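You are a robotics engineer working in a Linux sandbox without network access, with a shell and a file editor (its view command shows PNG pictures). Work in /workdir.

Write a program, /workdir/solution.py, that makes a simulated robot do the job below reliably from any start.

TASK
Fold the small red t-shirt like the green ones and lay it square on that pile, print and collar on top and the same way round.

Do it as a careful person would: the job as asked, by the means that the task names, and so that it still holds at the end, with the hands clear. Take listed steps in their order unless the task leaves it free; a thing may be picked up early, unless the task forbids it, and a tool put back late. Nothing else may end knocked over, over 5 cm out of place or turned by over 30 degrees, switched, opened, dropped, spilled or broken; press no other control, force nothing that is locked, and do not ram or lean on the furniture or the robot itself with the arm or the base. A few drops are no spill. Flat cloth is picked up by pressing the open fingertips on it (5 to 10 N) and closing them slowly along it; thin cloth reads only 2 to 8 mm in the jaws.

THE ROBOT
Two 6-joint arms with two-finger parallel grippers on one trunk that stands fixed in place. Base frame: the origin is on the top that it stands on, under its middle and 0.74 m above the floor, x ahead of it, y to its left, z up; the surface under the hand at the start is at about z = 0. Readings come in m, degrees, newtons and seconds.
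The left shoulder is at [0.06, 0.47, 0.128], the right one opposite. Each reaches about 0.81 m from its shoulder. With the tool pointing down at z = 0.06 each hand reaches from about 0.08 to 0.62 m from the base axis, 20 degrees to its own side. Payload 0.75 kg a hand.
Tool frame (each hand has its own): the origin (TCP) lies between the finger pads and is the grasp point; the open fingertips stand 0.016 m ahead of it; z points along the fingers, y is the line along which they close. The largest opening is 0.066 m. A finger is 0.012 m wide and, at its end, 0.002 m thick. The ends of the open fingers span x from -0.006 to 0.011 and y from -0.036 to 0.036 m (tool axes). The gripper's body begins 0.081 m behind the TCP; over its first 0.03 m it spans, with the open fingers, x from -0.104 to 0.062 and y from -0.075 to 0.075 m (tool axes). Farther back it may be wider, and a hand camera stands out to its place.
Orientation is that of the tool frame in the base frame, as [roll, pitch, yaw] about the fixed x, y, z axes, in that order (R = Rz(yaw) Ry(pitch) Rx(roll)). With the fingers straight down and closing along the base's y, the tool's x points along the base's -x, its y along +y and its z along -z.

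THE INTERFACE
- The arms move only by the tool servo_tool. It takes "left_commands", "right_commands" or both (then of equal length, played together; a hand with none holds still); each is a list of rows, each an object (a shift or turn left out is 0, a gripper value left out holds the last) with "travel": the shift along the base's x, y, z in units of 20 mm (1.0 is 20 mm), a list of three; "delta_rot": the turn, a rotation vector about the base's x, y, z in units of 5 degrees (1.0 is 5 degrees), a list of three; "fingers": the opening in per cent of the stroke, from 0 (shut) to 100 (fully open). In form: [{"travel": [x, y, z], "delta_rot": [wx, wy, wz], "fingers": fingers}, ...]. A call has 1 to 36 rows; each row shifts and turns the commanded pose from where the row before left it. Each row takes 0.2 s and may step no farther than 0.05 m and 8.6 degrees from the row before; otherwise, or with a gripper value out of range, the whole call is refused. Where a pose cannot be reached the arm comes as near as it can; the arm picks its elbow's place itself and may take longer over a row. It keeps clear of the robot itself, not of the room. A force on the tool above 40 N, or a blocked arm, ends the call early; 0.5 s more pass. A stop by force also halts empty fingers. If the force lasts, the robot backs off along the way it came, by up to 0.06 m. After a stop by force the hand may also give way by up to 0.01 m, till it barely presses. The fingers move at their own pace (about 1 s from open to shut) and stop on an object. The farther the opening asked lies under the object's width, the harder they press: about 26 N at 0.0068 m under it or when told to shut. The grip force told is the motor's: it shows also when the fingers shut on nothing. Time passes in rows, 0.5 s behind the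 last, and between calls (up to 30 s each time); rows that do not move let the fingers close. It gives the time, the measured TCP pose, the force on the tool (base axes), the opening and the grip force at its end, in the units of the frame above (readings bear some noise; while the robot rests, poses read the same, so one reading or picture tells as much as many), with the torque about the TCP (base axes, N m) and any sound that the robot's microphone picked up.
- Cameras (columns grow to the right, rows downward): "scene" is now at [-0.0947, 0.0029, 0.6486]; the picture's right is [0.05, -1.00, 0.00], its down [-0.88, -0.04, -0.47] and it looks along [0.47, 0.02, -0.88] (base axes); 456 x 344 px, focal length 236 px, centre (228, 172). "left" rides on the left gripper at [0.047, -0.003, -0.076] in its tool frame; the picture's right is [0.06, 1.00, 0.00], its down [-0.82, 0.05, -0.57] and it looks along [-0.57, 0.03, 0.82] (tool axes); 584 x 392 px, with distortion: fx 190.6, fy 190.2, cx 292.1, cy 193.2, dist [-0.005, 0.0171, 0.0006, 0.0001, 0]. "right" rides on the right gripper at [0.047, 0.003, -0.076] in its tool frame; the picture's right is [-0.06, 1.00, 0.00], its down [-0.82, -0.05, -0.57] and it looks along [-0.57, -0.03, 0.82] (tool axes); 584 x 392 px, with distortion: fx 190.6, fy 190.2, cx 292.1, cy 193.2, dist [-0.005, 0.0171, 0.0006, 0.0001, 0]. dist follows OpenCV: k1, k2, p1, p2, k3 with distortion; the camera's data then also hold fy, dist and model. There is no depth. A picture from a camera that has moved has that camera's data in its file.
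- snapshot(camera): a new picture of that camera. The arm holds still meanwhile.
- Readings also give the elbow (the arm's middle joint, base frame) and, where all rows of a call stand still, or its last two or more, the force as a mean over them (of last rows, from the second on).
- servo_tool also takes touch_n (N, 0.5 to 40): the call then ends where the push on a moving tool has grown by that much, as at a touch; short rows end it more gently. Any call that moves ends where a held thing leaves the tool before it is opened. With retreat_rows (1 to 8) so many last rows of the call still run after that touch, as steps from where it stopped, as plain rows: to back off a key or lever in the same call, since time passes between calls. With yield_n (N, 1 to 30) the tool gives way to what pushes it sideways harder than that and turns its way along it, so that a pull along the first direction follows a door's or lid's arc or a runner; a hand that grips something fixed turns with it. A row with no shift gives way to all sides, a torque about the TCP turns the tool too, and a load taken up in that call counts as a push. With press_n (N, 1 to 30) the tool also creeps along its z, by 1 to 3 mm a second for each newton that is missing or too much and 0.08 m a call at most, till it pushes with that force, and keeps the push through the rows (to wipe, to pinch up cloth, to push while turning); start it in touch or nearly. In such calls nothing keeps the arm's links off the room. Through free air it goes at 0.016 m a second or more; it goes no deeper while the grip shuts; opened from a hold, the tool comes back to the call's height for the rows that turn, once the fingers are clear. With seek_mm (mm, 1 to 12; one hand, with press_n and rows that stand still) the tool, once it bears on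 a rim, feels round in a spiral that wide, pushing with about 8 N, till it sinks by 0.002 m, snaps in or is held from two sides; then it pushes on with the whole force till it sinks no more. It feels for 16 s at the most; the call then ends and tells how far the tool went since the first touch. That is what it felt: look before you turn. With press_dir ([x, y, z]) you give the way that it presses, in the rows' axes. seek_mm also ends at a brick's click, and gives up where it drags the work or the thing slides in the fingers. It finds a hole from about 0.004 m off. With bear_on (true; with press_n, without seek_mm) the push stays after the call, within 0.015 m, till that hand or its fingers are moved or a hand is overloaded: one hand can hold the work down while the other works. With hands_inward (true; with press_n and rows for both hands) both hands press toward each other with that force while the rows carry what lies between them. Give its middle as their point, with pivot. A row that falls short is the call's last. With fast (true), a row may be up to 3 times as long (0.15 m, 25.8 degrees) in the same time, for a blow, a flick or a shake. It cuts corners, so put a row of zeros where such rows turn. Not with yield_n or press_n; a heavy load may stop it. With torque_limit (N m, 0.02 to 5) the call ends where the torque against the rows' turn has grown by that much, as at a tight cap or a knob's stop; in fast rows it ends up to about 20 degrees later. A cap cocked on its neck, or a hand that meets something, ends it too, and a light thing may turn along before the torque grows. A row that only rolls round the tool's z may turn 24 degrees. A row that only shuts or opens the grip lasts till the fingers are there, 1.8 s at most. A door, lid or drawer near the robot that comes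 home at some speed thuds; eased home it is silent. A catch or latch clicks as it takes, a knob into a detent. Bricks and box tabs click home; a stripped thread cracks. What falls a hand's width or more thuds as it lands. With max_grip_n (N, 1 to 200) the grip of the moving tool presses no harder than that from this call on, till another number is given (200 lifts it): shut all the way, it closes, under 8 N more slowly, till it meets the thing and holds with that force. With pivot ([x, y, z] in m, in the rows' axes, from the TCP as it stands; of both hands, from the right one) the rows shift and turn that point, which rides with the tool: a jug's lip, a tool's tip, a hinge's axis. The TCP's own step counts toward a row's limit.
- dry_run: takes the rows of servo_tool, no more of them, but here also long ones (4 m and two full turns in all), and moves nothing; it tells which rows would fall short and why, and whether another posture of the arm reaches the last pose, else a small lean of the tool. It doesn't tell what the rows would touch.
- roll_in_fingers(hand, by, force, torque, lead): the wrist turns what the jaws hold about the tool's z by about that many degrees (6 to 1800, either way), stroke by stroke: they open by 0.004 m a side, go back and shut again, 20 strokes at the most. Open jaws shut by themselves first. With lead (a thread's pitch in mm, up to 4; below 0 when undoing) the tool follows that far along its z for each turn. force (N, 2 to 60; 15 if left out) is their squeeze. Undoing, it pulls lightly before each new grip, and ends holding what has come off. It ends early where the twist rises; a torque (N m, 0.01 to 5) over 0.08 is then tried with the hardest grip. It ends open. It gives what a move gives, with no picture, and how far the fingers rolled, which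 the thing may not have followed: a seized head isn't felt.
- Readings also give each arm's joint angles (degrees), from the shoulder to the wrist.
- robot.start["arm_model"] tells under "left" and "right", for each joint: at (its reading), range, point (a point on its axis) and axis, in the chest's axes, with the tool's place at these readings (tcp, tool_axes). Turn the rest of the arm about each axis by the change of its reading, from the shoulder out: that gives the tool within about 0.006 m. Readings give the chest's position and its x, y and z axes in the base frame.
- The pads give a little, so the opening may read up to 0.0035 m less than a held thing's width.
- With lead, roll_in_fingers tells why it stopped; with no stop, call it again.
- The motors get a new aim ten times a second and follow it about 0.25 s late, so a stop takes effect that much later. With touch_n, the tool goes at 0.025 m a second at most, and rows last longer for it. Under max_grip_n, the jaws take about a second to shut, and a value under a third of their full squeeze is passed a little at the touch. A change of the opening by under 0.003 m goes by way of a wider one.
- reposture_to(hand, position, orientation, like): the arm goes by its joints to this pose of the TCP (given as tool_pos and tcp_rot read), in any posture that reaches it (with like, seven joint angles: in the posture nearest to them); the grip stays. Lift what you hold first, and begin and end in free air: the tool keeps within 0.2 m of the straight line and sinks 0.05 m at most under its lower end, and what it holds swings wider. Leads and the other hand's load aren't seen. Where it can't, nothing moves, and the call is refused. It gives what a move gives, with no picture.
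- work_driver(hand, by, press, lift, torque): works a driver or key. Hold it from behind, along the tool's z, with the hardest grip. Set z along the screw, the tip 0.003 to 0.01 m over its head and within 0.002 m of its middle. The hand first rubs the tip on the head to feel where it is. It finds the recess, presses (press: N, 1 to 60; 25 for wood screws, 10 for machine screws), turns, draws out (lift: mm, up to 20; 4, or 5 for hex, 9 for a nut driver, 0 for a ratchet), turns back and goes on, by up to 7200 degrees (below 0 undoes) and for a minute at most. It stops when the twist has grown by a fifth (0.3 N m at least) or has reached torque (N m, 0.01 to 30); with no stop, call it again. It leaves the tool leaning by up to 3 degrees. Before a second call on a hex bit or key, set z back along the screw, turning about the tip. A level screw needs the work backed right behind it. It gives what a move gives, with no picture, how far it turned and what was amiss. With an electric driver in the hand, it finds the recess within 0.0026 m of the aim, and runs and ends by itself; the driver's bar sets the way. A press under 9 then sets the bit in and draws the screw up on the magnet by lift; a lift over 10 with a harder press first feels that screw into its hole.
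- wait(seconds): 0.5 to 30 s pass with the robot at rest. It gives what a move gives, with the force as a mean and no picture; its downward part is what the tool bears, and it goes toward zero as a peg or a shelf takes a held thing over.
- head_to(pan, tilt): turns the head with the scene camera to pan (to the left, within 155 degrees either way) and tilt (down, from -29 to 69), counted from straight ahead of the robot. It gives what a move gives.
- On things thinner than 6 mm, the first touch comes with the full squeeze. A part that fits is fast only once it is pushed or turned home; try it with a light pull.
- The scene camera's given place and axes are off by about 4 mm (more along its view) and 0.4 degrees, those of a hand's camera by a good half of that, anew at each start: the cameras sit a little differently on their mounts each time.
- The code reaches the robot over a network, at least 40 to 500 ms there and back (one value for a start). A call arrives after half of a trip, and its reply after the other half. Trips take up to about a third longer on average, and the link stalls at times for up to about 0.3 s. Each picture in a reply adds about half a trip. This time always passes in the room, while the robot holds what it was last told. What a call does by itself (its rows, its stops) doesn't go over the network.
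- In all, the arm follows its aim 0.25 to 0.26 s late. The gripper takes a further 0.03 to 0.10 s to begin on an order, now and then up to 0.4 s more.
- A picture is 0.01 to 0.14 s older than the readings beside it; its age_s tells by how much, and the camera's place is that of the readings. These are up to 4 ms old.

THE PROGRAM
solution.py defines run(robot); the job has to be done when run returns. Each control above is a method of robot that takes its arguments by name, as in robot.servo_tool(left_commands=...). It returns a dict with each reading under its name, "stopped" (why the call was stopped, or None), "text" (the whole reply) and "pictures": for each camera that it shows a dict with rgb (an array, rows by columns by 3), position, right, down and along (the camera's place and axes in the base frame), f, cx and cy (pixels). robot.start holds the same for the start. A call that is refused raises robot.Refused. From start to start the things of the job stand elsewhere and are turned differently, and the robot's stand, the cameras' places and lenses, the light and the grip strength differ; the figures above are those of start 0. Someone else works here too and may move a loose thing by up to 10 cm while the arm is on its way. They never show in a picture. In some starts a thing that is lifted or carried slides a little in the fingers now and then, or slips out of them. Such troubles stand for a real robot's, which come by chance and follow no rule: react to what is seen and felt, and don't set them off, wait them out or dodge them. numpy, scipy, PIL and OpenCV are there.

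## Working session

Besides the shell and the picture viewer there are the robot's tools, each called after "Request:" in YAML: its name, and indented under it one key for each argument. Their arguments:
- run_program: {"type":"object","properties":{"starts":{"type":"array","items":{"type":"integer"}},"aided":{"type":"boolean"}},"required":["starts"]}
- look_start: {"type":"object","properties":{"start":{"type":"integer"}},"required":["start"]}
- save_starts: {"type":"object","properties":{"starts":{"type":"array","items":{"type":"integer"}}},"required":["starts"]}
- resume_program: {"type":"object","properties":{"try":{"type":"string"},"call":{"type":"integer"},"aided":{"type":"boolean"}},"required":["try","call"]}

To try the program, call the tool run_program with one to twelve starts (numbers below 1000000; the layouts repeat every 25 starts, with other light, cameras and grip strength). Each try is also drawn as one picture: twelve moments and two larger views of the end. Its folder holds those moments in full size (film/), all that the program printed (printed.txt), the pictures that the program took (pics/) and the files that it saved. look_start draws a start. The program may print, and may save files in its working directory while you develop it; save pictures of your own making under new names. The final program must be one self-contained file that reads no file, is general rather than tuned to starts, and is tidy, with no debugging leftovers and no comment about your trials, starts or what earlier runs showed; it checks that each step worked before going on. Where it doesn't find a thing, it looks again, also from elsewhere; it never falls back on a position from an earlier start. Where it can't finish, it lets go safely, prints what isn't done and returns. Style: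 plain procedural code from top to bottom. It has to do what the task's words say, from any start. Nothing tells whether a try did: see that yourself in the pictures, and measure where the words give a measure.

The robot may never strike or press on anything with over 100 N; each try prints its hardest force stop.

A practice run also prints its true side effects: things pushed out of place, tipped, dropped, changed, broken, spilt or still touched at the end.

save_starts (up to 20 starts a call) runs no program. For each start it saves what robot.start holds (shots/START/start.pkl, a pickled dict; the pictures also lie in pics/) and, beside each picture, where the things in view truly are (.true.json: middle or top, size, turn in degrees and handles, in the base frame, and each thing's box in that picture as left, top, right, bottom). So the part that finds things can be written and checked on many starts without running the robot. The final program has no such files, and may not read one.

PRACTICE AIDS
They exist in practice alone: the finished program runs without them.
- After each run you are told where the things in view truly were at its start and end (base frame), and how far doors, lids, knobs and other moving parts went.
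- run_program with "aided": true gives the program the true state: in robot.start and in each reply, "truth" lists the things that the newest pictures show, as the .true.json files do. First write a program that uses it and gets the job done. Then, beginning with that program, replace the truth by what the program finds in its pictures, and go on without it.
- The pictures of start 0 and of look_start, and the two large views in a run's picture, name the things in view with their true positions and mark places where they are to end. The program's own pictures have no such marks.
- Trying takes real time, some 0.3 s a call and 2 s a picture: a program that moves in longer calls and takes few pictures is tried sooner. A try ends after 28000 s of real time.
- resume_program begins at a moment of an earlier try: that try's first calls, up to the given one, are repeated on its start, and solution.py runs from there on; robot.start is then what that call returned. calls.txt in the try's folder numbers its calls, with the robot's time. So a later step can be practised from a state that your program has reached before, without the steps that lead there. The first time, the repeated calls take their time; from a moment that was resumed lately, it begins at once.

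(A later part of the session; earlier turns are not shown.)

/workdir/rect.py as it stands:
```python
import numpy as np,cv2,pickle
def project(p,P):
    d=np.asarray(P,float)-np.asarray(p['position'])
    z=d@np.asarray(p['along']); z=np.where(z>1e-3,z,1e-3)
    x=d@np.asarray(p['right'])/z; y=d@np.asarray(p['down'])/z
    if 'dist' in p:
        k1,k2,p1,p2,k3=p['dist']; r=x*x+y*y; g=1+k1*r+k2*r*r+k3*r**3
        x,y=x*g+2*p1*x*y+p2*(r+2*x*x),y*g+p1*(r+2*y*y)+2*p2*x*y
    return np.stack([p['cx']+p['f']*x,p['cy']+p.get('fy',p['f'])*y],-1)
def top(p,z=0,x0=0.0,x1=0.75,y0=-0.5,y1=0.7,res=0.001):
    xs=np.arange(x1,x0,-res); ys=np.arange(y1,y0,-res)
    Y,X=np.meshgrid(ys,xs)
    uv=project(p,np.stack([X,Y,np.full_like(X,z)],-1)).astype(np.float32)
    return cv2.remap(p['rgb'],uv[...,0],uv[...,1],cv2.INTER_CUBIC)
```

```bash
cd /workdir && cat rv.py pl.py; python3 pl.py 012; grep stopped runs/012_*/log.txt | grep -v None | head -30
```

```text
# rv.py cols run start:call,call ... [box=x0,x1,y0,y1,z]; 'p' = parked scene pictures, 'h' = hand pictures
import sys,pickle,cv2,numpy as np
from rect import *
n=int(sys.argv[1]); run=sys.argv[2]; box=[0.05,0.68,-0.32,0.38,0.004]; ims=[]; W=1600//n; crop=None
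for a in sys.argv[3:]:
    if a.startswith('box='): box=[float(x) for x in a[4:].split(',')]; continue
    if a.startswith('crop='): crop=[int(x) for x in a[5:].split(',')]; continue
    if a.startswith('run='): run=a[4:]; continue
    s,cs=a.split(':'); R=pickle.load(open(f'runs/{run}_start{s}/rec.pkl','rb'))
    sel=[]
    for c in cs.split(','):
        if c[0]=='p': 
            q=[r for r in R if r[1]=='scene' and r[3]['left_tool_pos'][2]>0.27 and r[3]['right_tool_pos'][2]>0.27]
            sel+=q if c=='p' else [q[int(c[1:])]] if -len(q)<=int(c[1:])<len(q) else [None]
        elif c[0]=='-': sel.append(R[int(c)])
        else: sel+=[r for r in R if r[0]==int(c)]
    for r in sel:
        H=int(W*(box[1]-box[0])/(box[3]-box[2]))
        if r is None: ims.append(np.zeros((H,W,3),np.uint8)); continue
        if r[1]=='scene' and crop: i=r[2]['rgb'][crop[2]:crop[3],crop[0]:crop[1]]
        elif r[1]=='scene': i=top(r[2],box[4],*box[:4],res=(box[3]-box[2])/W)
        else: 
            w=min(292,int(196*W/H)); i=r[2]['rgb'][:,292-w:292+w]
        i=cv2.resize(np.clip(i[:,:,::-1]*1.25,0,255).astype(np.uint8),(W,H),interpolation=cv2.INTER_CUBIC)
        cv2.putText(i,f's{s} #{r[0]} {r[1]}',(5,16),0,0.5,(0,255,255),1); ims.append(i)
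while len(ims)%n: ims.append(ims[0]*0)
cv2.imwrite('/workdir/pics/m.png',np.vstack([np.hstack(ims[i:i+n]) for i in range(0,len(ims),n)]))
# list all pinches of a run
import sys,re,glob
for d in sorted(glob.glob(f'runs/{sys.argv[1]}_start*'),key=lambda s:int(s.split('start')[-1])):
    L=open(d+'/log.txt').read().split('\n')
    for i,l in enumerate(L):
        if l.startswith('PINCH'):
            mv=[x for x in L[:i] if 'servo_tool' in x]
            he=[x for x in L[:i] if x.startswith('hand_error')][-2:]
            for part0,part1 in zip(mv[-2].split(' | ')[1:],mv[-1].split(' | ')[1:]):
                f=lambda p:[float(v) for v in re.findall(r'-?\d+\.?\d*',p.split(' stop')[0])]
                a,b=f(part0),f(part1); e=[x for x in he if x.split()[1][0]==part0[0]][-1]
                if len(sys.argv)>2 and b[10]>float(sys.argv[2]): continue
                print(d.split('start')[-1],mv[-1].split()[0],part0[0],'tip',*map(int,a[1:4]),'lagz',int(a[6]),'Fz',a[9],b[9],'err',*f(e)[:6],'W',b[10])
0 #23 r tip 487 -139 5 lagz 7 Fz 9.1 8.1 err 1.1 -6.3 -0.0 -3.6 0.6 -1.6 W 4.4
0 #43 l tip 85 136 3 lagz 6 Fz 8.6 8.2 err -2.0 -2.9 -1.8 -1.3 2.0 -2.0 W 2.4
0 #43 r tip 175 -151 5 lagz 8 Fz 9.7 12.2 err 10.5 -9.2 -1.3 -1.9 -0.8 -0.9 W 1.7
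0 #74 l tip 175 73 7 lagz 12 Fz 9.2 7.5 err -5.9 0.2 10.9 2.5 0.2 -0.5 W 3.7
0 #99 l tip 313 141 5 lagz 12 Fz 9.0 15.6 err 3.6 -2.0 -5.2 -1.3 2.2 -1.8 W 7.1
1 #21 l tip 484 101 7 lagz 6 Fz 6.5 9.4 err 0.8 3.8 -2.9 2.0 -2.9 -0.4 W 2.5
1 #21 r tip 550 -203 7 lagz 7 Fz 8.1 9.0 err -3.0 7.9 -4.0 -2.5 -0.8 1.6 W 0.0
1 #34 l tip 484 104 9 lagz 6 Fz 6.4 8.9 err 2.1 4.1 -2.3 2.3 -2.2 -0.4 W 4.0
1 #34 r tip 553 -207 9 lagz 6 Fz 10.7 7.4 err -2.2 8.8 -4.0 -3.9 1.0 1.2 W 3.0
1 #54 r tip 78 -157 6 lagz 9 Fz 12.5 11.0 err 10.2 3.4 -2.4 -1.3 -0.5 2.2 W 2.7
1 #82 l tip 168 77 9 lagz 9 Fz 8.1 6.8 err -3.1 -3.6 5.5 2.9 -2.3 -2.4 W 0.0
1 #97 l tip 162 84 10 lagz 11 Fz 8.6 4.2 err -4.4 -2.4 9.1 3.0 -1.9 -2.6 W 0.0
1 #111 l tip 177 79 8 lagz 10 Fz 7.5 7.9 err -2.2 -0.8 6.7 2.5 -2.2 -2.0 W 1.9
1 #134 l tip 443 268 9 lagz 12 Fz 3.0 3.1 err 8.1 0.5 8.1 9.4 -3.0 -0.7 W 7.2
2 #21 l tip 492 126 7 lagz 7 Fz 7.8 9.1 err -1.5 1.5 -1.8 2.3 -1.2 -0.1 W 4.3
2 #43 r tip 85 -149 4 lagz 10 Fz 11.4 8.2 err 8.0 -3.8 -2.5 -1.7 0.9 -0.8 W 2.0
2 #73 r tip 164 -54 11 lagz 10 Fz 14.8 6.0 err 2.0 1.8 3.5 -6.3 0.0 -1.9 W 3.5
2 #89 l tip 365 -15 5 lagz 7 Fz 8.9 9.0 err 9.5 14.7 -11.1 -1.3 -1.8 -0.4 W 4.7
3 #33 l tip 550 196 2 lagz 6 Fz 7.4 7.0 err -1.4 -3.4 4.0 -2.6 0.5 0.1 W 2.4
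3 #33 r tip 495 -115 2 lagz 9 Fz 7.7 9.8 err -3.6 0.8 3.8 2.1 0.4 -2.2 W 2.4
3 #56 r tip 199 -141 2 lagz 13 Fz 10.1 8.3 err -2.6 -0.3 -3.5 2.6 2.5 -2.6 W 2.4
3 #85 r tip 174 -64 7 lagz 13 Fz 11.7 8.7 err -5.3 -2.4 7.3 -1.6 1.6 -3.4 W 3.2
3 #110 l tip 343 308 6 lagz 9 Fz 10.0 17.2 err -0.7 -0.7 -10.1 -2.6 -1.1 0.6 W 6.6
4 #28 l tip 550 192 6 lagz 5 Fz 9.2 11.5 err 4.3 2.2 -4.9 2.1 2.5 2.4 W 1.9
4 #28 r tip 490 -103 2 lagz 4 Fz 9.0 5.7 err 3.9 -6.8 7.6 2.1 2.7 2.9 W 2.2
4 #48 r tip 190 -125 6 lagz 10 Fz 10.5 7.6 err 3.6 -13.1 1.2 -1.1 3.4 0.6 W 4.1
4 #79 l tip 173 97 9 lagz 8 Fz 2.9 0.4 err 10.2 3.8 0.7 6.6 0.5 1.9 W 0.0
4 #79 r tip 169 -29 11 lagz 19 Fz 4.3 1.1 err 8.2 -8.2 2.9 -6.5 1.5 0.5 W 3.3
4 #93 l tip 169 97 15 lagz 5 Fz 7.4 3.0 err 11.4 6.5 3.1 5.2 1.1 3.7 W 0.0
4 #93 r tip 165 -31 13 lagz 8 Fz 8.2 6.8 err 7.8 -10.8 -2.6 -4.5 1.0 -1.0 W 3.3
4 #107 l tip 172 91 13 lagz 5 Fz 8.4 3.4 err 9.3 7.5 5.3 5.9 1.8 2.5 W 0.0
4 #107 r tip 167 -27 12 lagz 8 Fz 9.0 6.1 err 6.5 -7.1 4.0 -6.2 1.8 -0.1 W 6.7
5 #21 l tip 548 211 4 lagz 5 Fz 5.8 8.6 err -10.1 -5.9 -3.3 -0.5 0.4 -2.5 W 2.7
5 #21 r tip 504 -110 10 lagz 11 Fz 7.5 9.1 err -13.1 12.7 -4.5 -0.1 -3.5 -1.2 W 4.3
5 #44 r tip 212 -156 3 lagz 13 Fz 9.9 11.0 err -4.7 21.8 -2.6 2.5 -1.0 0.6 W 2.7
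6 #23 r tip 502 -140 5 lagz 7 Fz 8.0 6.2 err 1.3 9.2 -4.2 -0.3 0.1 0.2 W 0.0
6 #37 r tip 503 -145 7 lagz 9 Fz 13.3 9.0 err 1.3 9.9 -3.5 -0.3 0.2 0.6 W 0.0
6 #51 l tip 591 170 7 lagz 6 Fz 7.1 5.0 err -2.1 -7.9 -6.5 -0.5 -0.3 -1.9 W 0.0
6 #51 r tip 502 -147 3 lagz 5 Fz 5.6 9.0 err 1.8 9.8 -3.5 -0.4 0.2 0.4 W 2.2
7 #21 r tip 491 -98 6 lagz 13 Fz 11.0 8.3 err -0.4 -6.6 -1.0 -1.7 -1.8 2.9 W 3.2
7 #42 l tip 84 165 1 lagz 6 Fz 11.8 14.1 err 4.9 0.1 0.8 -1.4 0.6 0.8 W 2.4
7 #42 r tip 189 -121 3 lagz 12 Fz 9.0 10.7 err 4.7 -5.3 0.0 -0.8 -0.6 3.9 W 2.1
7 #69 r tip 177 -60 10 lagz 10 Fz 5.3 7.0 err -3.0 -3.8 4.2 -4.5 -3.2 2.7 W 3.3
7 #93 l tip 302 339 5 lagz 6 Fz 7.9 20.1 err 1.4 2.4 -2.5 0.0 0.1 1.0 W 5.4
8 #23 l tip 467 134 2 lagz 5 Fz 8.0 7.9 err -2.4 16.9 3.3 -0.3 2.5 1.3 W 3.4
8 #44 r tip 69 -146 5 lagz 10 Fz 7.5 3.1 err 6.3 14.4 -0.0 -0.3 -2.0 -0.1 W 2.7
8 #72 l tip 198 89 11 lagz 4 Fz 12.0 1.8 err 5.6 17.4 -7.8 2.0 0.8 2.9 W 2.0
8 #72 r tip 181 -51 11 lagz 7 Fz 7.6 6.6 err 0.2 13.3 -5.6 -0.2 -1.6 0.6 W 6.6
8 #95 l tip 120 79 4 lagz 7 Fz 12.0 18.1 err 2.7 20.6 3.4 2.6 -0.2 3.3 W 7.6
9 #22 l tip 478 110 3 lagz 9 Fz 10.4 11.1 err -0.5 8.6 -3.4 -0.5 0.2 -2.0 W 4.1
9 #44 r tip 80 -159 3 lagz 9 Fz 5.6 12.8 err 3.8 5.2 1.6 0.8 2.3 -8.0 W 2.2
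9 #75 r tip 172 -48 8 lagz 14 Fz 8.0 4.8 err 3.0 1.2 -6.8 1.0 2.3 -6.2 W 2.6
9 #92 l tip 390 2 3 lagz 10 Fz 13.0 9.3 err 6.3 18.5 -8.8 -0.8 -1.0 -1.6 W 3.3
10 #24 l tip 489 108 0 lagz 12 Fz 11.3 12.0 err 0.1 2.1 6.2 -4.0 2.4 3.6 W 1.3
10 #39 l tip 483 113 1 lagz 7 Fz 5.6 8.4 err -0.5 1.6 7.3 -3.9 2.5 3.8 W 2.3
10 #59 l tip 190 114 5 lagz 9 Fz 9.7 5.9 err -1.4 5.1 -5.1 -3.1 4.7 5.4 W 2.3
10 #59 r tip 88 -164 7 lagz 9 Fz 8.6 8.2 err 10.5 -14.1 -2.1 -2.6 2.6 -3.4 W 2.1
10 #91 l tip 173 87 6 lagz 10 Fz 0.7 -1.6 err 0.6 5.5 10.4 1.9 3.7 6.7 W 2.9
10 #91 r tip 155 -37 13 lagz 17 Fz 0.6 1.3 err 9.5 -12.2 -10.6 -4.0 0.9 -4.0 W 3.2
10 #107 l tip 395 -10 4 lagz 3 Fz 6.3 5.4 err 10.0 11.5 -10.0 -4.4 3.3 2.0 W 3.4
11 #24 l tip 481 135 2 lagz 8 Fz 5.5 8.8 err 6.9 10.8 2.8 -0.9 1.1 3.3 W 2.8
11 #47 l tip 186 146 2 lagz 12 Fz 7.9 10.2 err 4.6 12.9 -2.9 -1.5 2.1 3.6 W 2.2
11 #80 r tip 168 -52 11 lagz 12 Fz 13.5 3.0 err 5.8 4.6 2.7 -4.1 1.2 -3.3 W 2.2
11 #104 l tip 241 154 4 lagz 8 Fz 8.5 18.0 err 8.9 10.5 -12.1 -1.6 -2.3 3.8 W 6.4
runs/012_start0/log.txt:#67 servo_tool t=103.7 real=590 | l n=5 tip [175  76   8] lag [-6  7  5] F [0.7, -1.2, -2.9] w 40.5 | r n=5 tip [174 -68  14] lag [-5 -7 11] F [-1.5, -5.2, 8.1] w 40.5 stops so far: 1, the hardest at 40 N stopped in row 5 (right hand): the force on the tool passed its limit at 40 N (the readings are from after the stop); the commanded pose is now the measured one
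runs/012_start1/log.txt:#91 servo_tool t=178.7 real=907 | l n=5 tip [162  87  10] lag [-5  5  7] F [0.7, -2.6, -1.9] w 39.5 | r n=5 tip [157 -61  15] lag [-7 -5 12] F [1.1, 0.2, 2.7] w 39.9 stops so far: 1, the hardest at 40 N stopped in row 5 (right hand): the force on the tool passed its limit at 40 N (the readings are from after the stop); the commanded pose is now the measured one
runs/012_start1/log.txt:#133 servo_tool t=256.0 real=1330 | l n=10 tip [443 268   9] lag [-2 -4 12] F [-0.1, 0.6, 3.0] w 15.6 stops so far: 1, the hardest at 40 N stopped in row 6 (left hand): the held thing left the tool; the commanded pose is now the measured one
runs/012_start10/log.txt:#90 servo_tool t=162.7 real=838 | l n=10 tip [173  87   6] lag [-1  6 10] F [-0.8, -1.6, 0.7] w 30.2 | r n=10 tip [155 -37  13] lag [-1  0 17] F [0.4, 1.5, 0.6] w 29.6 stops so far: 1, the hardest at 40 N stopped in row 2 (left hand): the force on the tool passed its limit at 40 N (the readings are from after the stop); the commanded pose is now the measured one
runs/012_start11/log.txt:#72 servo_tool t=110.8 real=648 | l n=5 tip [173  87   8] lag [-3 10  5] F [-0.2, 0.5, 0.6] w 40.0 | r n=5 tip [168 -56  15] lag [-2 -2 12] F [-0.5, 1.9, -2.7] w 39.6 stops so far: 1, the hardest at 40 N stopped in row 5 (left hand): the force on the tool passed its limit at 40 N (the readings are from after the stop); the commanded pose is now the measured one
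runs/012_start4/log.txt:#78 servo_tool t=141.2 real=759 | l n=10 tip [173  97   9] lag [-2  2  8] F [0.4, 0.4, 2.9] w 9.6 | r n=10 tip [169 -29  11] lag [ 3 -1 19] F [-0.9, -1.5, 4.3] w 12.6 stopped in row 6 (right hand): the held thing left the tool; the commanded pose is now the measured one
runs/012_start4/log.txt:#88 servo_tool t=162.9 real=852 | l n=5 tip [169  99  14] lag [-1  9 11] F [0.2, 0.2, 2.5] w 40.0 | r n=5 tip [165 -31  13] lag [-3 -2 10] F [0.0, 2.5, 1.2] w 39.2 stops so far: 1, the hardest at 40 N stopped in row 5 (left hand): the force on the tool passed its limit at 40 N (the readings are from after the stop); the commanded pose is now the measured one
runs/012_start4/log.txt:#102 servo_tool t=190.9 real=1003 | l n=5 tip [171  93  13] lag [ 2  2 10] F [-0.2, 1.6, 2.6] w 40.0 | r n=5 tip [166 -28  12] lag [-1  0  9] F [1.8, 3.1, 1.2] w 40.0 stops so far: 2, the hardest at 41 N stopped in row 5 (left hand): the force on the tool passed its limit at 41 N (the readings are from after the stop); the commanded pose is now the measured one
runs/012_start8/log.txt:#27 servo_tool t=50.0 real=310 | l n=14 tip [457 139   9] lag [110   3  -6] F [-4.3, 3.8, 0.3] w 2.9 | r n=14 tip [ 536 -167   37] lag [270 -10  13] F [-4.8, -2.8, -0.8] w 0.8 stopped in row 4 (right hand): the held thing left the tool; the commanded pose is now the measured one
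runs/012_start8/log.txt:#67 servo_tool t=125.8 real=704 | l n=6 tip [198  89  11] lag [ 2 11  8] F [-1.1, 3.4, 5.2] w 40.3 | r n=6 tip [180 -52  11] lag [1 1 8] F [0.7, 0.7, 0.3] w 40.2 stops so far: 1, the hardest at 42 N stopped in row 6 (left hand): the force on the tool passed its limit at 42 N (the readings are from after the stop); the commanded pose is now the measured one
```

```bash
cd /workdir && sed -n '/^#62 /,/^#78 /p' runs/012_start0/log.txt | cut -c1-260; echo; sed -n '/^#84 /,/^#94 /p' runs/012_start4/log.txt | cut -c1-260; python3 rv.py 4 012 0:-1 1:-1 2:-1 3:-1 7:-1 8:-1 9:-1 10:-1 11:-1
```

```text
#62 servo_tool t=96.9 real=576 | l n=19 tip [379 418 296] lag [-1 -2 -4] F [0.7, 0.6, -0.9] w 7.5 | r n=19 tip [ 377 -420  302] lag [-3  0  2] F [-3.0, -1.0, -4.3] w 8.2
#63 snapshot t=None real=577 scene
STRIP [0.386 0.013] ang 3.8 {'length': 0.441, 'width': 0.183}
#64 servo_tool t=101.4 real=581 | l n=18 tip [158  95  68] lag [-1  2  5] F [0.8, -0.6, 1.2] w 40.5 | r n=18 tip [168 -97  70] lag [-1 -2  8] F [1.1, -0.7, 1.5] w 40.1
#65 snapshot t=None real=582 left
hand_error left [-5.9  0.2 10.9] [ 2.5  0.2 -0.5] 0.97 22 [ 0.5 -3.1]
#66 snapshot t=None real=583 right
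hand_error right [ 2.4 -5.8  6. ] [-6.3 -0.5 -2.1] 0.98 29 [ 0.9 -0.6]
#67 servo_tool t=103.7 real=590 | l n=5 tip [175  76   8] lag [-6  7  5] F [0.7, -1.2, -2.9] w 40.5 | r n=5 tip [174 -68  14] lag [-5 -7 11] F [-1.5, -5.2, 8.1] w 40.5 stops so far: 1, the hardest at 40 N stopped in row 5 (right hand): the force on the tool pa
#68 servo_tool t=104.5 real=597 | l n=1 tip [175  74   9] lag [ 0 -2  6] F [-0.1, -2.9, 0.1] w 40.5 stops so far: 1, the hardest at 40 N
#69 servo_tool t=105.4 real=604 | l n=1 tip [175  73   9] lag [ 0 -3  9] F [0.5, -0.8, 2.3] w 40.5 | r n=1 tip [174 -68  14] lag [0 0 2] F [-0.1, -2.0, 5.0] w 40.5 stops so far: 1, the hardest at 40 N
#70 servo_tool t=106.2 real=613 | l n=1 tip [175  73   8] lag [ 0 -3 10] F [0.3, -0.3, 2.1] w 40.5 | r n=1 tip [174 -68  14] lag [0 0 3] F [-1.1, -4.4, 7.6] w 40.5 stops so far: 1, the hardest at 40 N
#71 servo_tool t=107.0 real=620 | l n=1 tip [175  73   7] lag [ 0 -3 12] F [-1.7, 4.3, 9.2] w 40.5 stops so far: 1, the hardest at 40 N
#72 snapshot t=None real=622 left
#73 snapshot t=None real=625 right
#74 servo_tool t=111.7 real=673 | l n=10 tip [174  72   5] lag [-2 -4 12] F [-1.2, 3.1, 7.5] w 3.7 | r n=10 tip [175 -67  14] lag [1 1 5] F [-1.2, -2.1, 4.0] w 2.4 stops so far: 1, the hardest at 40 N
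#75 snapshot t=None real=676 left
#76 snapshot t=None real=681 right
PINCH [3.7, 2.4]
#77 snapshot t=None real=684 scene
track [-0.005 -0.     0.   ] [-0.007 -0.004  0.01 ] 142 1.0
nominal [0.18, 0.183]
radius 0.199
radius 0.2
#78 servo_tool t=116.1 real=735 | l n=14 tip [565  99  31] lag [-5 -4  1] F [-7.7, 4.6, 0.3] w 3.7 | r n=14 tip [570 -34  34] lag [-4  3 -6] F [-7.2, -4.1, 0.7] w 2.4 stops so far: 1, the hardest at 40 N

#84 snapshot t=None real=841 scene
STRIP [0.385 0.008] ang -6.2 {'length': 0.447, 'width': 0.19}
#85 servo_tool t=159.9 real=845 | l n=18 tip [168 125  67] lag [ 1 -2  5] F [1.2, -0.2, 1.4] w 40.0 | r n=18 tip [156 -62  69] lag [0 1 7] F [-0.2, 0.5, 1.6] w 39.6
#86 snapshot t=None real=846 left
hand_error left [11.4  6.5  3.1] [5.2 1.1 3.7] 0.89 32 [0.6 0.1]
#87 snapshot t=None real=847 right
hand_error right [  7.8 -10.8  -2.6] [-4.5  1.  -1. ] 0.96 16 [1.4 2.4]
#88 servo_tool t=162.9 real=852 | l n=5 tip [169  99  14] lag [-1  9 11] F [0.2, 0.2, 2.5] w 40.0 | r n=5 tip [165 -31  13] lag [-3 -2 10] F [0.0, 2.5, 1.2] w 39.2 stops so far: 1, the hardest at 40 N stopped in row 5 (left hand): the force on the tool passed 
#89 servo_tool t=164.0 real=857 | l n=1 tip [169  99  15] lag [ 0 -1  2] F [0.2, -0.8, 1.6] w 40.0 | r n=1 tip [165 -31  13] lag [0 0 4] F [-0.6, 0.4, 0.6] w 39.6 stops so far: 1, the hardest at 40 N
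#90 servo_tool t=165.0 real=863 | l n=1 tip [169  97  15] lag [ 0 -2  5] F [-2.1, 2.7, 7.4] w 40.0 | r n=1 tip [165 -31  13] lag [0 1 8] F [-2.0, -4.7, 8.2] w 39.2 stops so far: 1, the hardest at 40 N
#91 snapshot t=None real=866 left
#92 snapshot t=None real=869 right
#93 servo_tool t=170.0 real=906 | l n=10 tip [169 101  10] lag [0 1 2] F [-0.8, 1.7, 3.0] w 0.0 | r n=10 tip [166 -30  11] lag [1 1 7] F [0.0, 0.4, 6.8] w 3.3 stops so far: 1, the hardest at 40 N
#94 snapshot t=None real=910 left
```

View /workdir/pics/m.png

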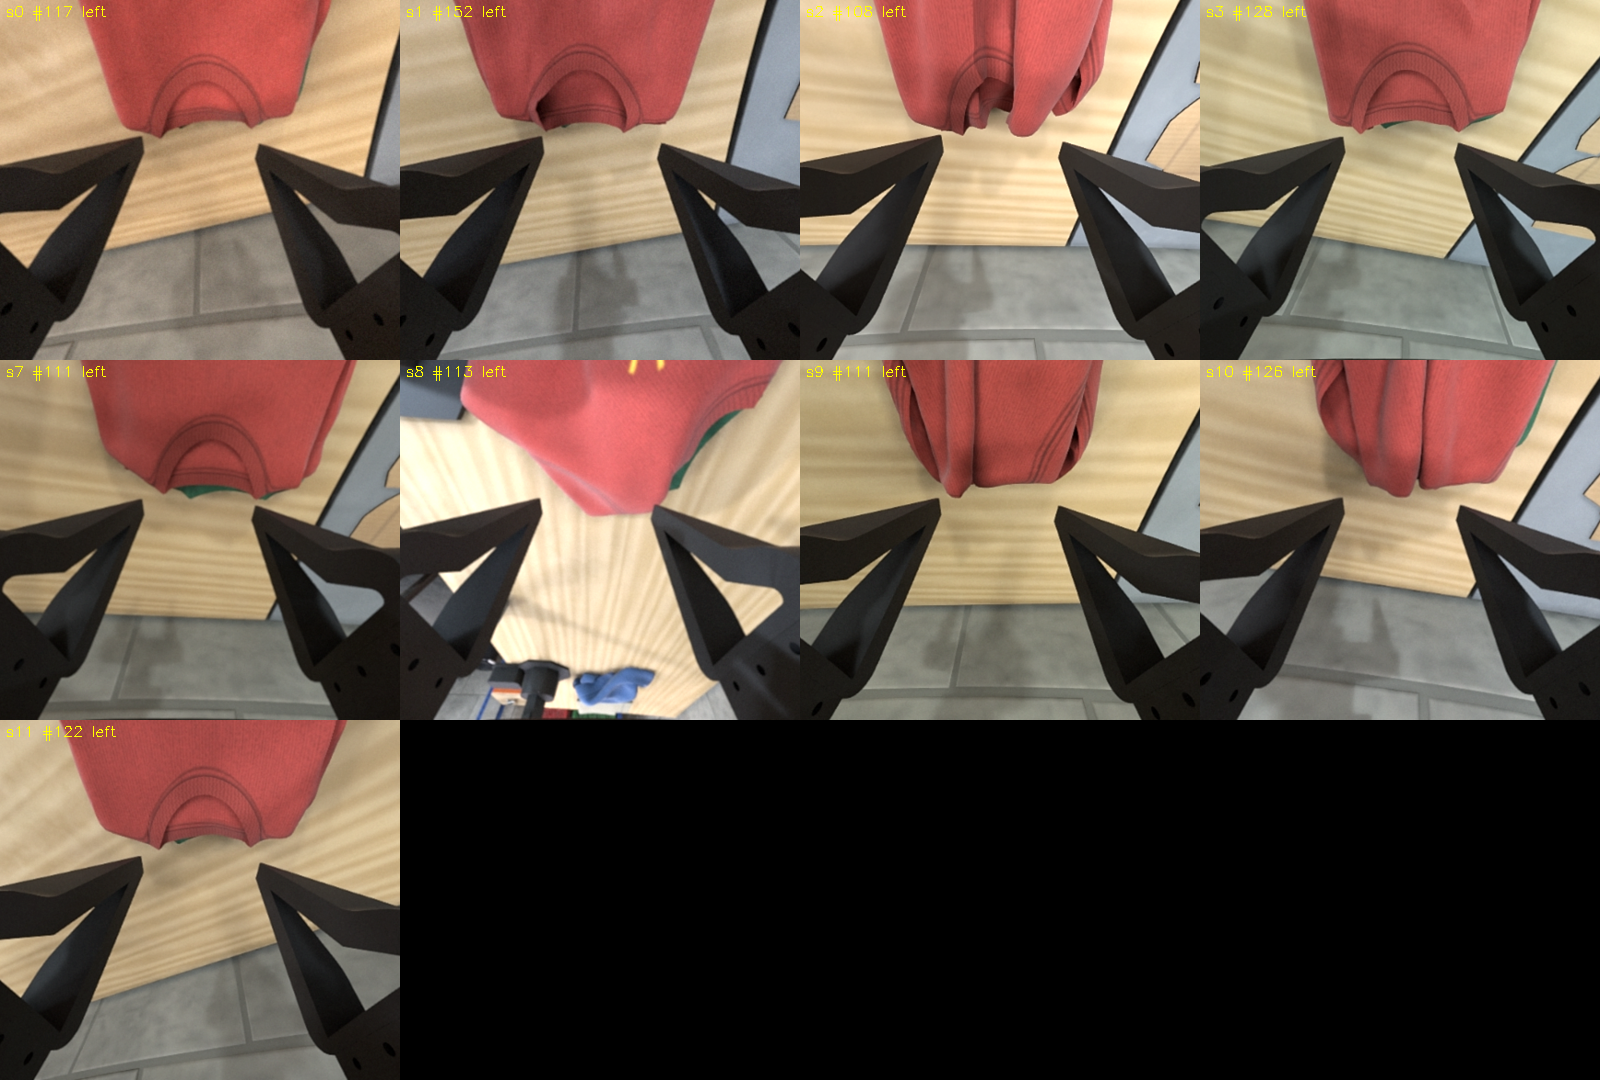

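```bash
cd /workdir && for s in 0 1 3 7 11; do grep -E "^(PILE|PACK|END|STRIP)" runs/012_start$s/log.txt | cut -c1-120; echo; done; python3 rv.py 4 012 box=0.12,0.62,0.12,0.62,0.05 0:p-1 box=0.1,0.6,0.2,0.7,0.05 1:p-1 box=0.1,0.6,0.35,0.85,0.05 3:p-1 7:p-1  box=0.1,0.6,0.2,0.7,0.05 11:p-1 box=0.22,0.72,-0.22,0.28,0.01 0:p-3 1:p-3 3:p-3 7:p-3 11:p-3 2:p-2 9:p-2
```

```text
STRIP [0.326 0.039] ang 93.1 {'length': 0.447, 'width': 0.186}
STRIP [0.386 0.013] ang 3.8 {'length': 0.441, 'width': 0.183}
PACK [0.5   0.021] ang 5.7 {'height': 0.01, 'length': 0.221, 'width': 0.187}
PILE [0.414 0.428] ang -18.9 {'height': 0.022, 'length': 0.209, 'width': 0.176, 'top': 0.042}
PACK [0.343 0.224] ang -18.3 {'height': 0.01, 'length': 0.219, 'width': 0.193}
END [0.415 0.409] ang -21.4 {'height': 0.052, 'length': 0.205, 'width': 0.2}

STRIP [ 0.328 -0.068] ang -96.1 {'length': 0.439, 'width': 0.187}
STRIP [0.378 0.013] ang 2.3 {'length': 0.445, 'width': 0.184}
STRIP [0.372 0.014] ang 0.4 {'length': 0.447, 'width': 0.187}
STRIP [0.377 0.014] ang 0.2 {'length': 0.438, 'width': 0.188}
PACK [0.505 0.018] ang -1.8 {'height': 0.01, 'length': 0.219, 'width': 0.193}
PILE [0.317 0.44 ] ang -10.7 {'height': 0.022, 'length': 0.213, 'width': 0.178, 'top': 0.042}
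PACK [0.516 0.178] ang -14.1 {'height': 0.01, 'length': 0.215, 'width': 0.196}
END [0.317 0.432] ang -16.5 {'height': 0.052, 'length': 0.213, 'width': 0.212}

STRIP [0.326 0.058] ang 94.8 {'length': 0.445, 'width': 0.18}
STRIP [0.375 0.01 ] ang 1.7 {'length': 0.438, 'width': 0.175}
PACK [0.506 0.012] ang 1.0 {'height': 0.01, 'length': 0.213, 'width': 0.176}
PILE [0.286 0.603] ang 11.6 {'height': 0.022, 'length': 0.214, 'width': 0.179, 'top': 0.042}
PACK [0.327 0.388] ang 11.9 {'height': 0.01, 'length': 0.215, 'width': 0.181}
END [0.293 0.592] ang 9.7 {'height': 0.052, 'length': 0.213, 'width': 0.203}

STRIP [0.325 0.071] ang 94.9 {'length': 0.446, 'width': 0.188}
STRIP [0.383 0.014] ang 2.4 {'length': 0.441, 'width': 0.181}
PACK [0.501 0.02 ] ang 3.5 {'height': 0.01, 'length': 0.217, 'width': 0.184}
PILE [0.296 0.637] ang 1.3 {'height': 0.022, 'length': 0.208, 'width': 0.177, 'top': 0.042}
PACK [0.303 0.429] ang 0.2 {'height': 0.01, 'length': 0.216, 'width': 0.191}
END [0.289 0.604] ang -0.2 {'height': 0.052, 'length': 0.2, 'width': 0.248}

STRIP [ 0.324 -0.033] ang -90.5 {'length': 0.445, 'width': 0.184}
STRIP [0.385 0.006] ang -3.3 {'length': 0.445, 'width': 0.178}
PACK [ 0.506 -0.004] ang -3.5 {'height': 0.01, 'length': 0.215, 'width': 0.179}
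PILE [0.384 0.43 ] ang -29.3 {'height': 0.022, 'length': 0.21, 'width': 0.18, 'top': 0.042}
PACK [0.274 0.244] ang -19.6 {'height': 0.01, 'length': 0.216, 'width': 0.185}
END [0.381 0.41 ] ang -37.8 {'height': 0.052, 'length': 0.208, 'width': 0.232}
```

View /workdir/pics/m.png

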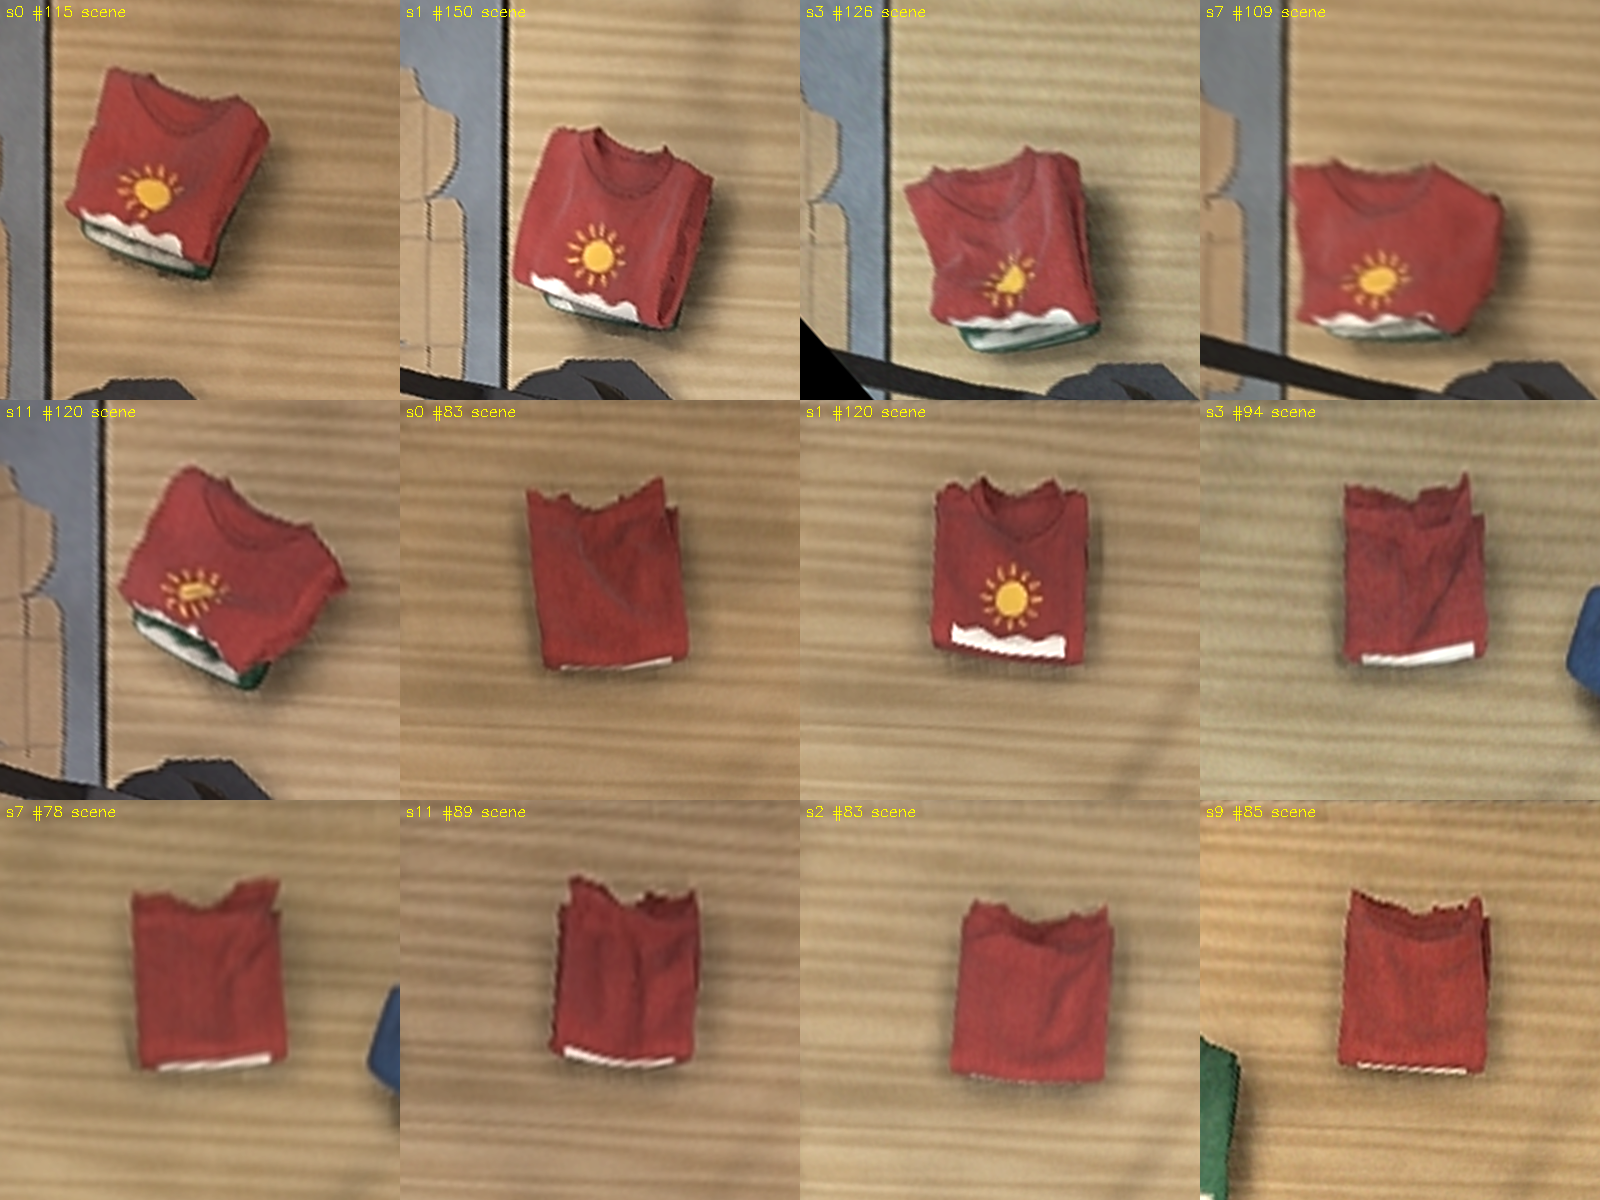

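```bash
cd /workdir && ls runs/012_start1 runs/012_start1/film; sed -n '/^#120 /,$p' runs/012_start1/log.txt | cut -c1-200; python3 rv.py 4 012 box=0.12,0.70,0.04,0.62,0.03 1:127,135,136,138,139,141,142,144,145,147,148,150
```

```text
runs/012_start1:
calls.txt
film
film.png
log.txt
pics
printed.txt
rec.pkl
solution.py

runs/012_start1/film:
00_0s.png
01_21s.png
02_51s.png
03_69s.png
04_83s.png
05_114s.png
06_135s.png
07_180s.png
08_215s.png
09_244s.png
10_271s.png
11_284s.png
#120 snapshot t=None real=1194 scene
PACK [0.505 0.018] ang -1.8 {'height': 0.01, 'length': 0.219, 'width': 0.193}
PILE [0.317 0.44 ] ang -10.7 {'height': 0.022, 'length': 0.213, 'width': 0.178, 'top': 0.042}
#121 servo_tool t=234.8 real=1199 | l n=19 tip [502  13  39] lag [-3 -5  4] F [1.5, -1.0, 1.3] w 65.7 stops so far: 1, the hardest at 40 N
#122 servo_tool t=236.3 real=1211 | l n=3 tip [503  13  13] lag [-2 -5 10] F [1.1, -0.6, 6.3] w 65.7 stops so far: 1, the hardest at 40 N
#123 servo_tool t=239.2 real=1247 | l n=9 tip [511 161  11] lag [ -6 -17  12] F [4.1, -6.8, 9.7] w 65.9 stops so far: 1, the hardest at 40 N
SLID
#124 servo_tool t=240.8 real=1264 | l n=3 tip [509 176  37] lag [ -7  -2 -13] F [0.2, -0.7, -2.5] w 65.7 stops so far: 1, the hardest at 40 N
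#125 servo_tool t=243.8 real=1267 | l n=10 tip [384 414 301] lag [ 4 -6  1] F [4.2, 0.0, 1.1] w 65.7 | r n=10 tip [ 384 -416  298] lag [ 4  4 -2] F [2.2, 0.3, 0.7] w 29.8 stops so far: 1, the hardest 
#126 snapshot t=None real=1268 scene
PACK [0.516 0.178] ang -14.1 {'height': 0.01, 'length': 0.215, 'width': 0.196}
#127 servo_tool t=247.5 real=1271 | l n=10 tip [442 282  78] lag [-3 -3  9] F [0.6, 0.1, 1.6] w 47.9 stops so far: 1, the hardest at 40 N
#128 snapshot t=None real=1272 left
hand_error left [8.1 0.5 8.1] [ 9.4 -3.  -0.7] 0.75 96 [-0.2 -0.1]
#129 servo_tool t=250.3 real=1279 | l n=5 tip [443 269  12] lag [-2 -3  9] F [-0.3, 0.4, 1.9] w 47.9 stops so far: 1, the hardest at 40 N
#130 servo_tool t=251.4 real=1289 | l n=1 tip [443 269  10] lag [-2 -3 10] F [-0.5, 0.1, 4.5] w 47.9 stops so far: 1, the hardest at 40 N
#131 servo_tool t=252.6 real=1297 | l n=1 tip [444 269  10] lag [-1 -3 12] F [-3.1, 1.7, 10.1] w 48.1 stops so far: 1, the hardest at 40 N
#132 snapshot t=None real=1302 left
#133 servo_tool t=256.0 real=1330 | l n=10 tip [443 268   9] lag [-2 -4 12] F [-0.1, 0.6, 3.0] w 15.6 stops so far: 1, the hardest at 40 N stopped in row 6 (left hand): the held thing left the tool; t
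#134 servo_tool t=257.6 real=1345 | l n=3 tip [444 268   9] lag [ 0 -1  0] F [0.7, -0.7, 3.1] w 7.2 stops so far: 1, the hardest at 40 N
#135 snapshot t=None real=1352 left
PINCH [7.2]
#136 servo_tool t=260.6 real=1377 | l n=7 tip [405 321  68] lag [ 0 -3 -2] F [4.6, -2.9, -0.6] w 7.0 stops so far: 1, the hardest at 40 N
#137 snapshot t=None real=1382 scene
#138 snapshot t=None real=1390 left
#139 servo_tool t=263.9 real=1411 | l n=5 tip [358 385  71] lag [ 1 -3  3] F [3.9, -1.5, 0.7] w 7.0 stops so far: 1, the hardest at 40 N
#140 snapshot t=None real=1416 scene
#141 snapshot t=None real=1422 left
#142 servo_tool t=267.2 real=1439 | l n=5 tip [311 449  65] lag [ 3 -2  3] F [4.1, -0.7, 0.1] w 7.0 stops so far: 1, the hardest at 40 N
#143 snapshot t=None real=1443 scene
#144 snapshot t=None real=1448 left
#145 servo_tool t=270.6 real=1465 | l n=5 tip [260 514  61] lag [ 1 -2  6] F [3.5, 1.4, -0.6] w 6.8 stops so far: 1, the hardest at 40 N
#146 snapshot t=None real=1469 scene
#147 snapshot t=None real=1474 left
#148 servo_tool t=274.2 real=1492 | l n=7 tip [247 527 119] lag [-1 -5  2] F [0.0, 0.3, -2.3] w 34.8 stops so far: 1, the hardest at 40 N
#149 servo_tool t=277.0 real=1494 | l n=9 tip [381 416 301] lag [ 1 -4  1] F [-3.5, 0.7, -3.4] w 34.8 | r n=9 tip [ 383 -417  298] lag [ 3  3 -2] F [0.3, -0.2, 0.5] w 29.8 stops so far: 1, the hardest
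#150 snapshot t=None real=1495 scene
END [0.317 0.432] ang -16.5 {'height': 0.052, 'length': 0.213, 'width': 0.212}
#151 servo_tool t=280.3 real=1497 | l n=8 tip [391 408 159] lag [ 3 -3  7] F [0.4, -0.5, 1.7] w 65.7 stops so far: 1, the hardest at 40 N
#152 snapshot t=None real=1498 left
#153 servo_tool t=283.8 real=1501 | l n=9 tip [382 419 299] lag [ 2 -1 -1] F [-3.2, 1.0, -4.0] w 65.7 | r n=9 tip [ 383 -417  298] lag [ 3  3 -2] F [-0.2, -0.6, -1.0] w 29.8 stops so far: 1, the harde
```

View /workdir/pics/m.png

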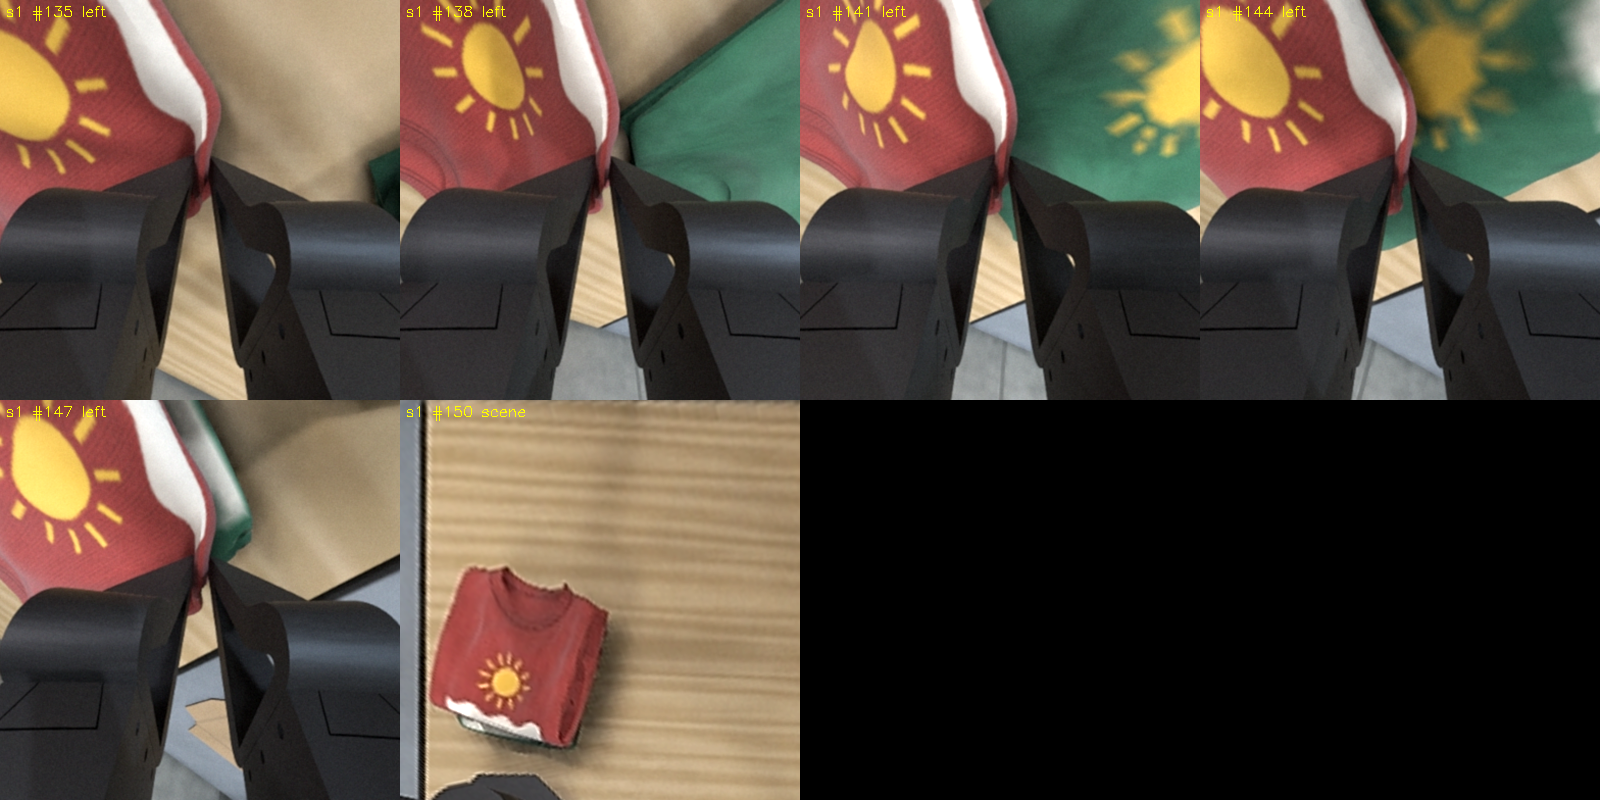

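```bash
cd /workdir && python3 -c "
import cv2,numpy as np
ims=[cv2.imread(f'runs/012_start{s}/film.png') for s in (1,0)]
print(ims[0].shape)
h=ims[0].shape[0]
cv2.imwrite('pics/m.png',np.vstack([i[int(h*0.58):] for i in ims]))
"
```

```text
(1000, 1280, 3)
```

View /workdir/pics/m.png

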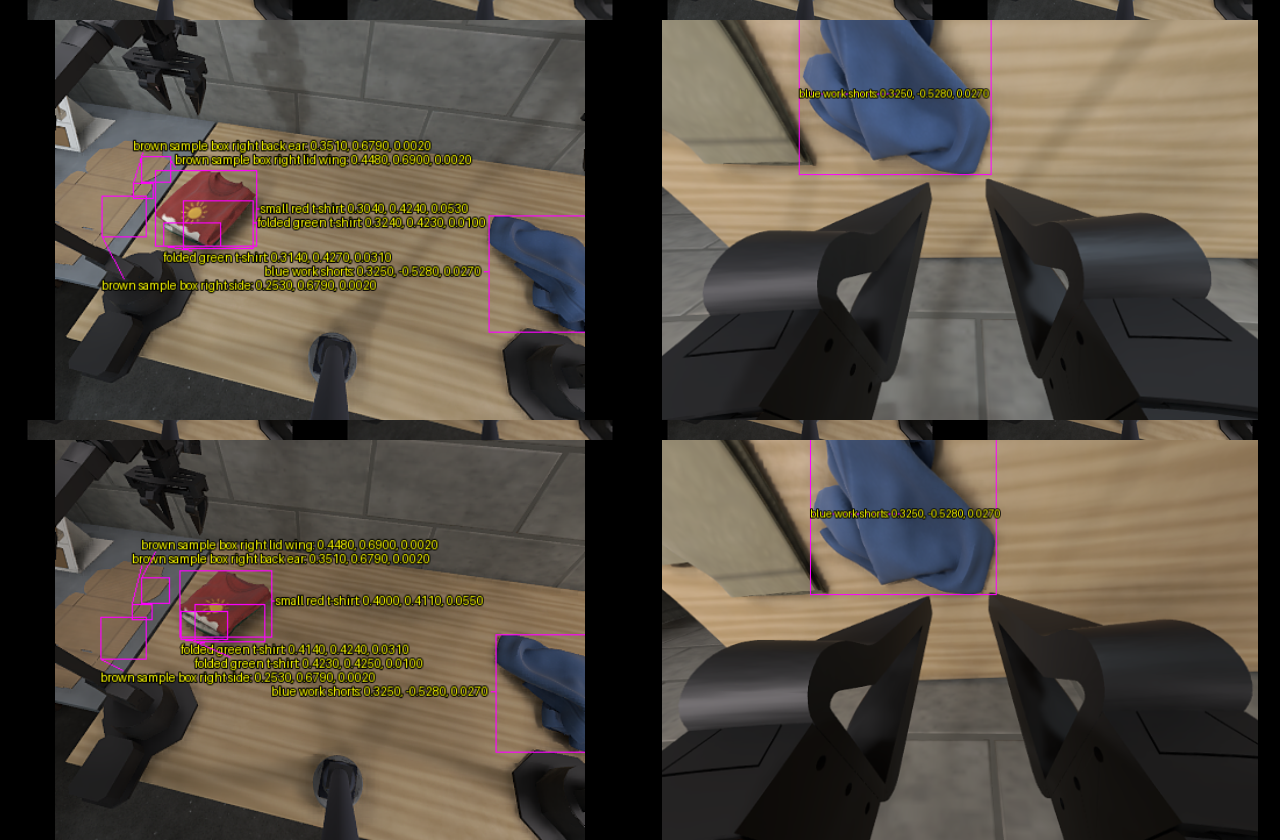

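```bash
cd /workdir && cat zv.py; grep -n -E "snapshot|PINCH" runs/012_start1/log.txt | sed -n '24,60p' | cut -c1-60 | tr '\n' ';'; python3 rv.py 4 012 box=0,0.4,0,0.5,0 4:86,91,94,95 1:80,83,81,84,95,98,109,112
```

```text
# zoom on fingertips: zv.py cols run start:calls
import sys,pickle,cv2,numpy as np
n=int(sys.argv[1]); run=sys.argv[2]; ims=[]; W=1600//n
for a in sys.argv[3:]:
    if a.startswith('run='): run=a[4:]; continue
    s,cs=a.split(':'); R=pickle.load(open(f'runs/{run}_start{s}/rec.pkl','rb'))
    for c in cs.split(','):
        for r in R:
            if r[0]==int(c):
                i=cv2.resize(r[2]['rgb'][85:235,192:392,::-1],(W,W*3//4),interpolation=cv2.INTER_CUBIC)
                i=(255*(i/255)**0.75).astype(np.uint8)
                cv2.putText(i,f's{s} #{r[0]} {r[1]}',(5,16),0,0.5,(255,0,0),1); ims.append(i)
while len(ims)%n: ims.append(ims[0]*0)
cv2.imwrite('/workdir/pics/m.png',np.vstack([np.hstack(ims[i:i+n]) for i in range(0,len(ims),n)]))
66:#46 snapshot t=None real=441 left;73:#52 snapshot t=None real=468 right;74:#53 snapshot t=None real=473 left;76:#55 snapshot t=None real=561 right;77:#56 snapshot t=None real=568 left;78:PINCH [4.9, 2.7];79:#57 snapshot t=None real=573 scene;86:#59 snapshot t=None real=615 scene;89:#62 snapshot t=None real=641 scene;103:#74 snapshot t=None real=766 scene;106:#76 snapshot t=None real=771 left;108:#77 snapshot t=None real=773 right;112:#80 snapshot t=None real=791 left;113:#81 snapshot t=None real=797 right;115:#83 snapshot t=None real=845 left;116:#84 snapshot t=None real=854 right;117:PINCH [0.0, 1.3];120:#87 snapshot t=None real=894 scene;123:#89 snapshot t=None real=900 left;125:#90 snapshot t=None real=901 right;131:#95 snapshot t=None real=935 left;132:#96 snapshot t=None real=942 right;134:#98 snapshot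 t=None real=974 left;135:#99 snapshot t=None real=979 right;136:PINCH [0.0, 0.0];139:#102 snapshot t=None real=1007 scene;142:#104 snapshot t=None real=1013 left;144:#105 snapshot t=None real=1015 right;149:#109 snapshot t=None real=1040 left;150:#110 snapshot t=None real=1045 right;152:#112 snapshot t=None real=1081 left;153:#113 snapshot t=None real=1087 right;154:PINCH [1.9, 2.1];155:#114 snapshot t=None real=1093 scene;162:#116 snapshot t=None real=1147 scene;165:#119 snapshot t=None real=1193 scene;166:#120 snapshot t=None real=1194 scene;
```

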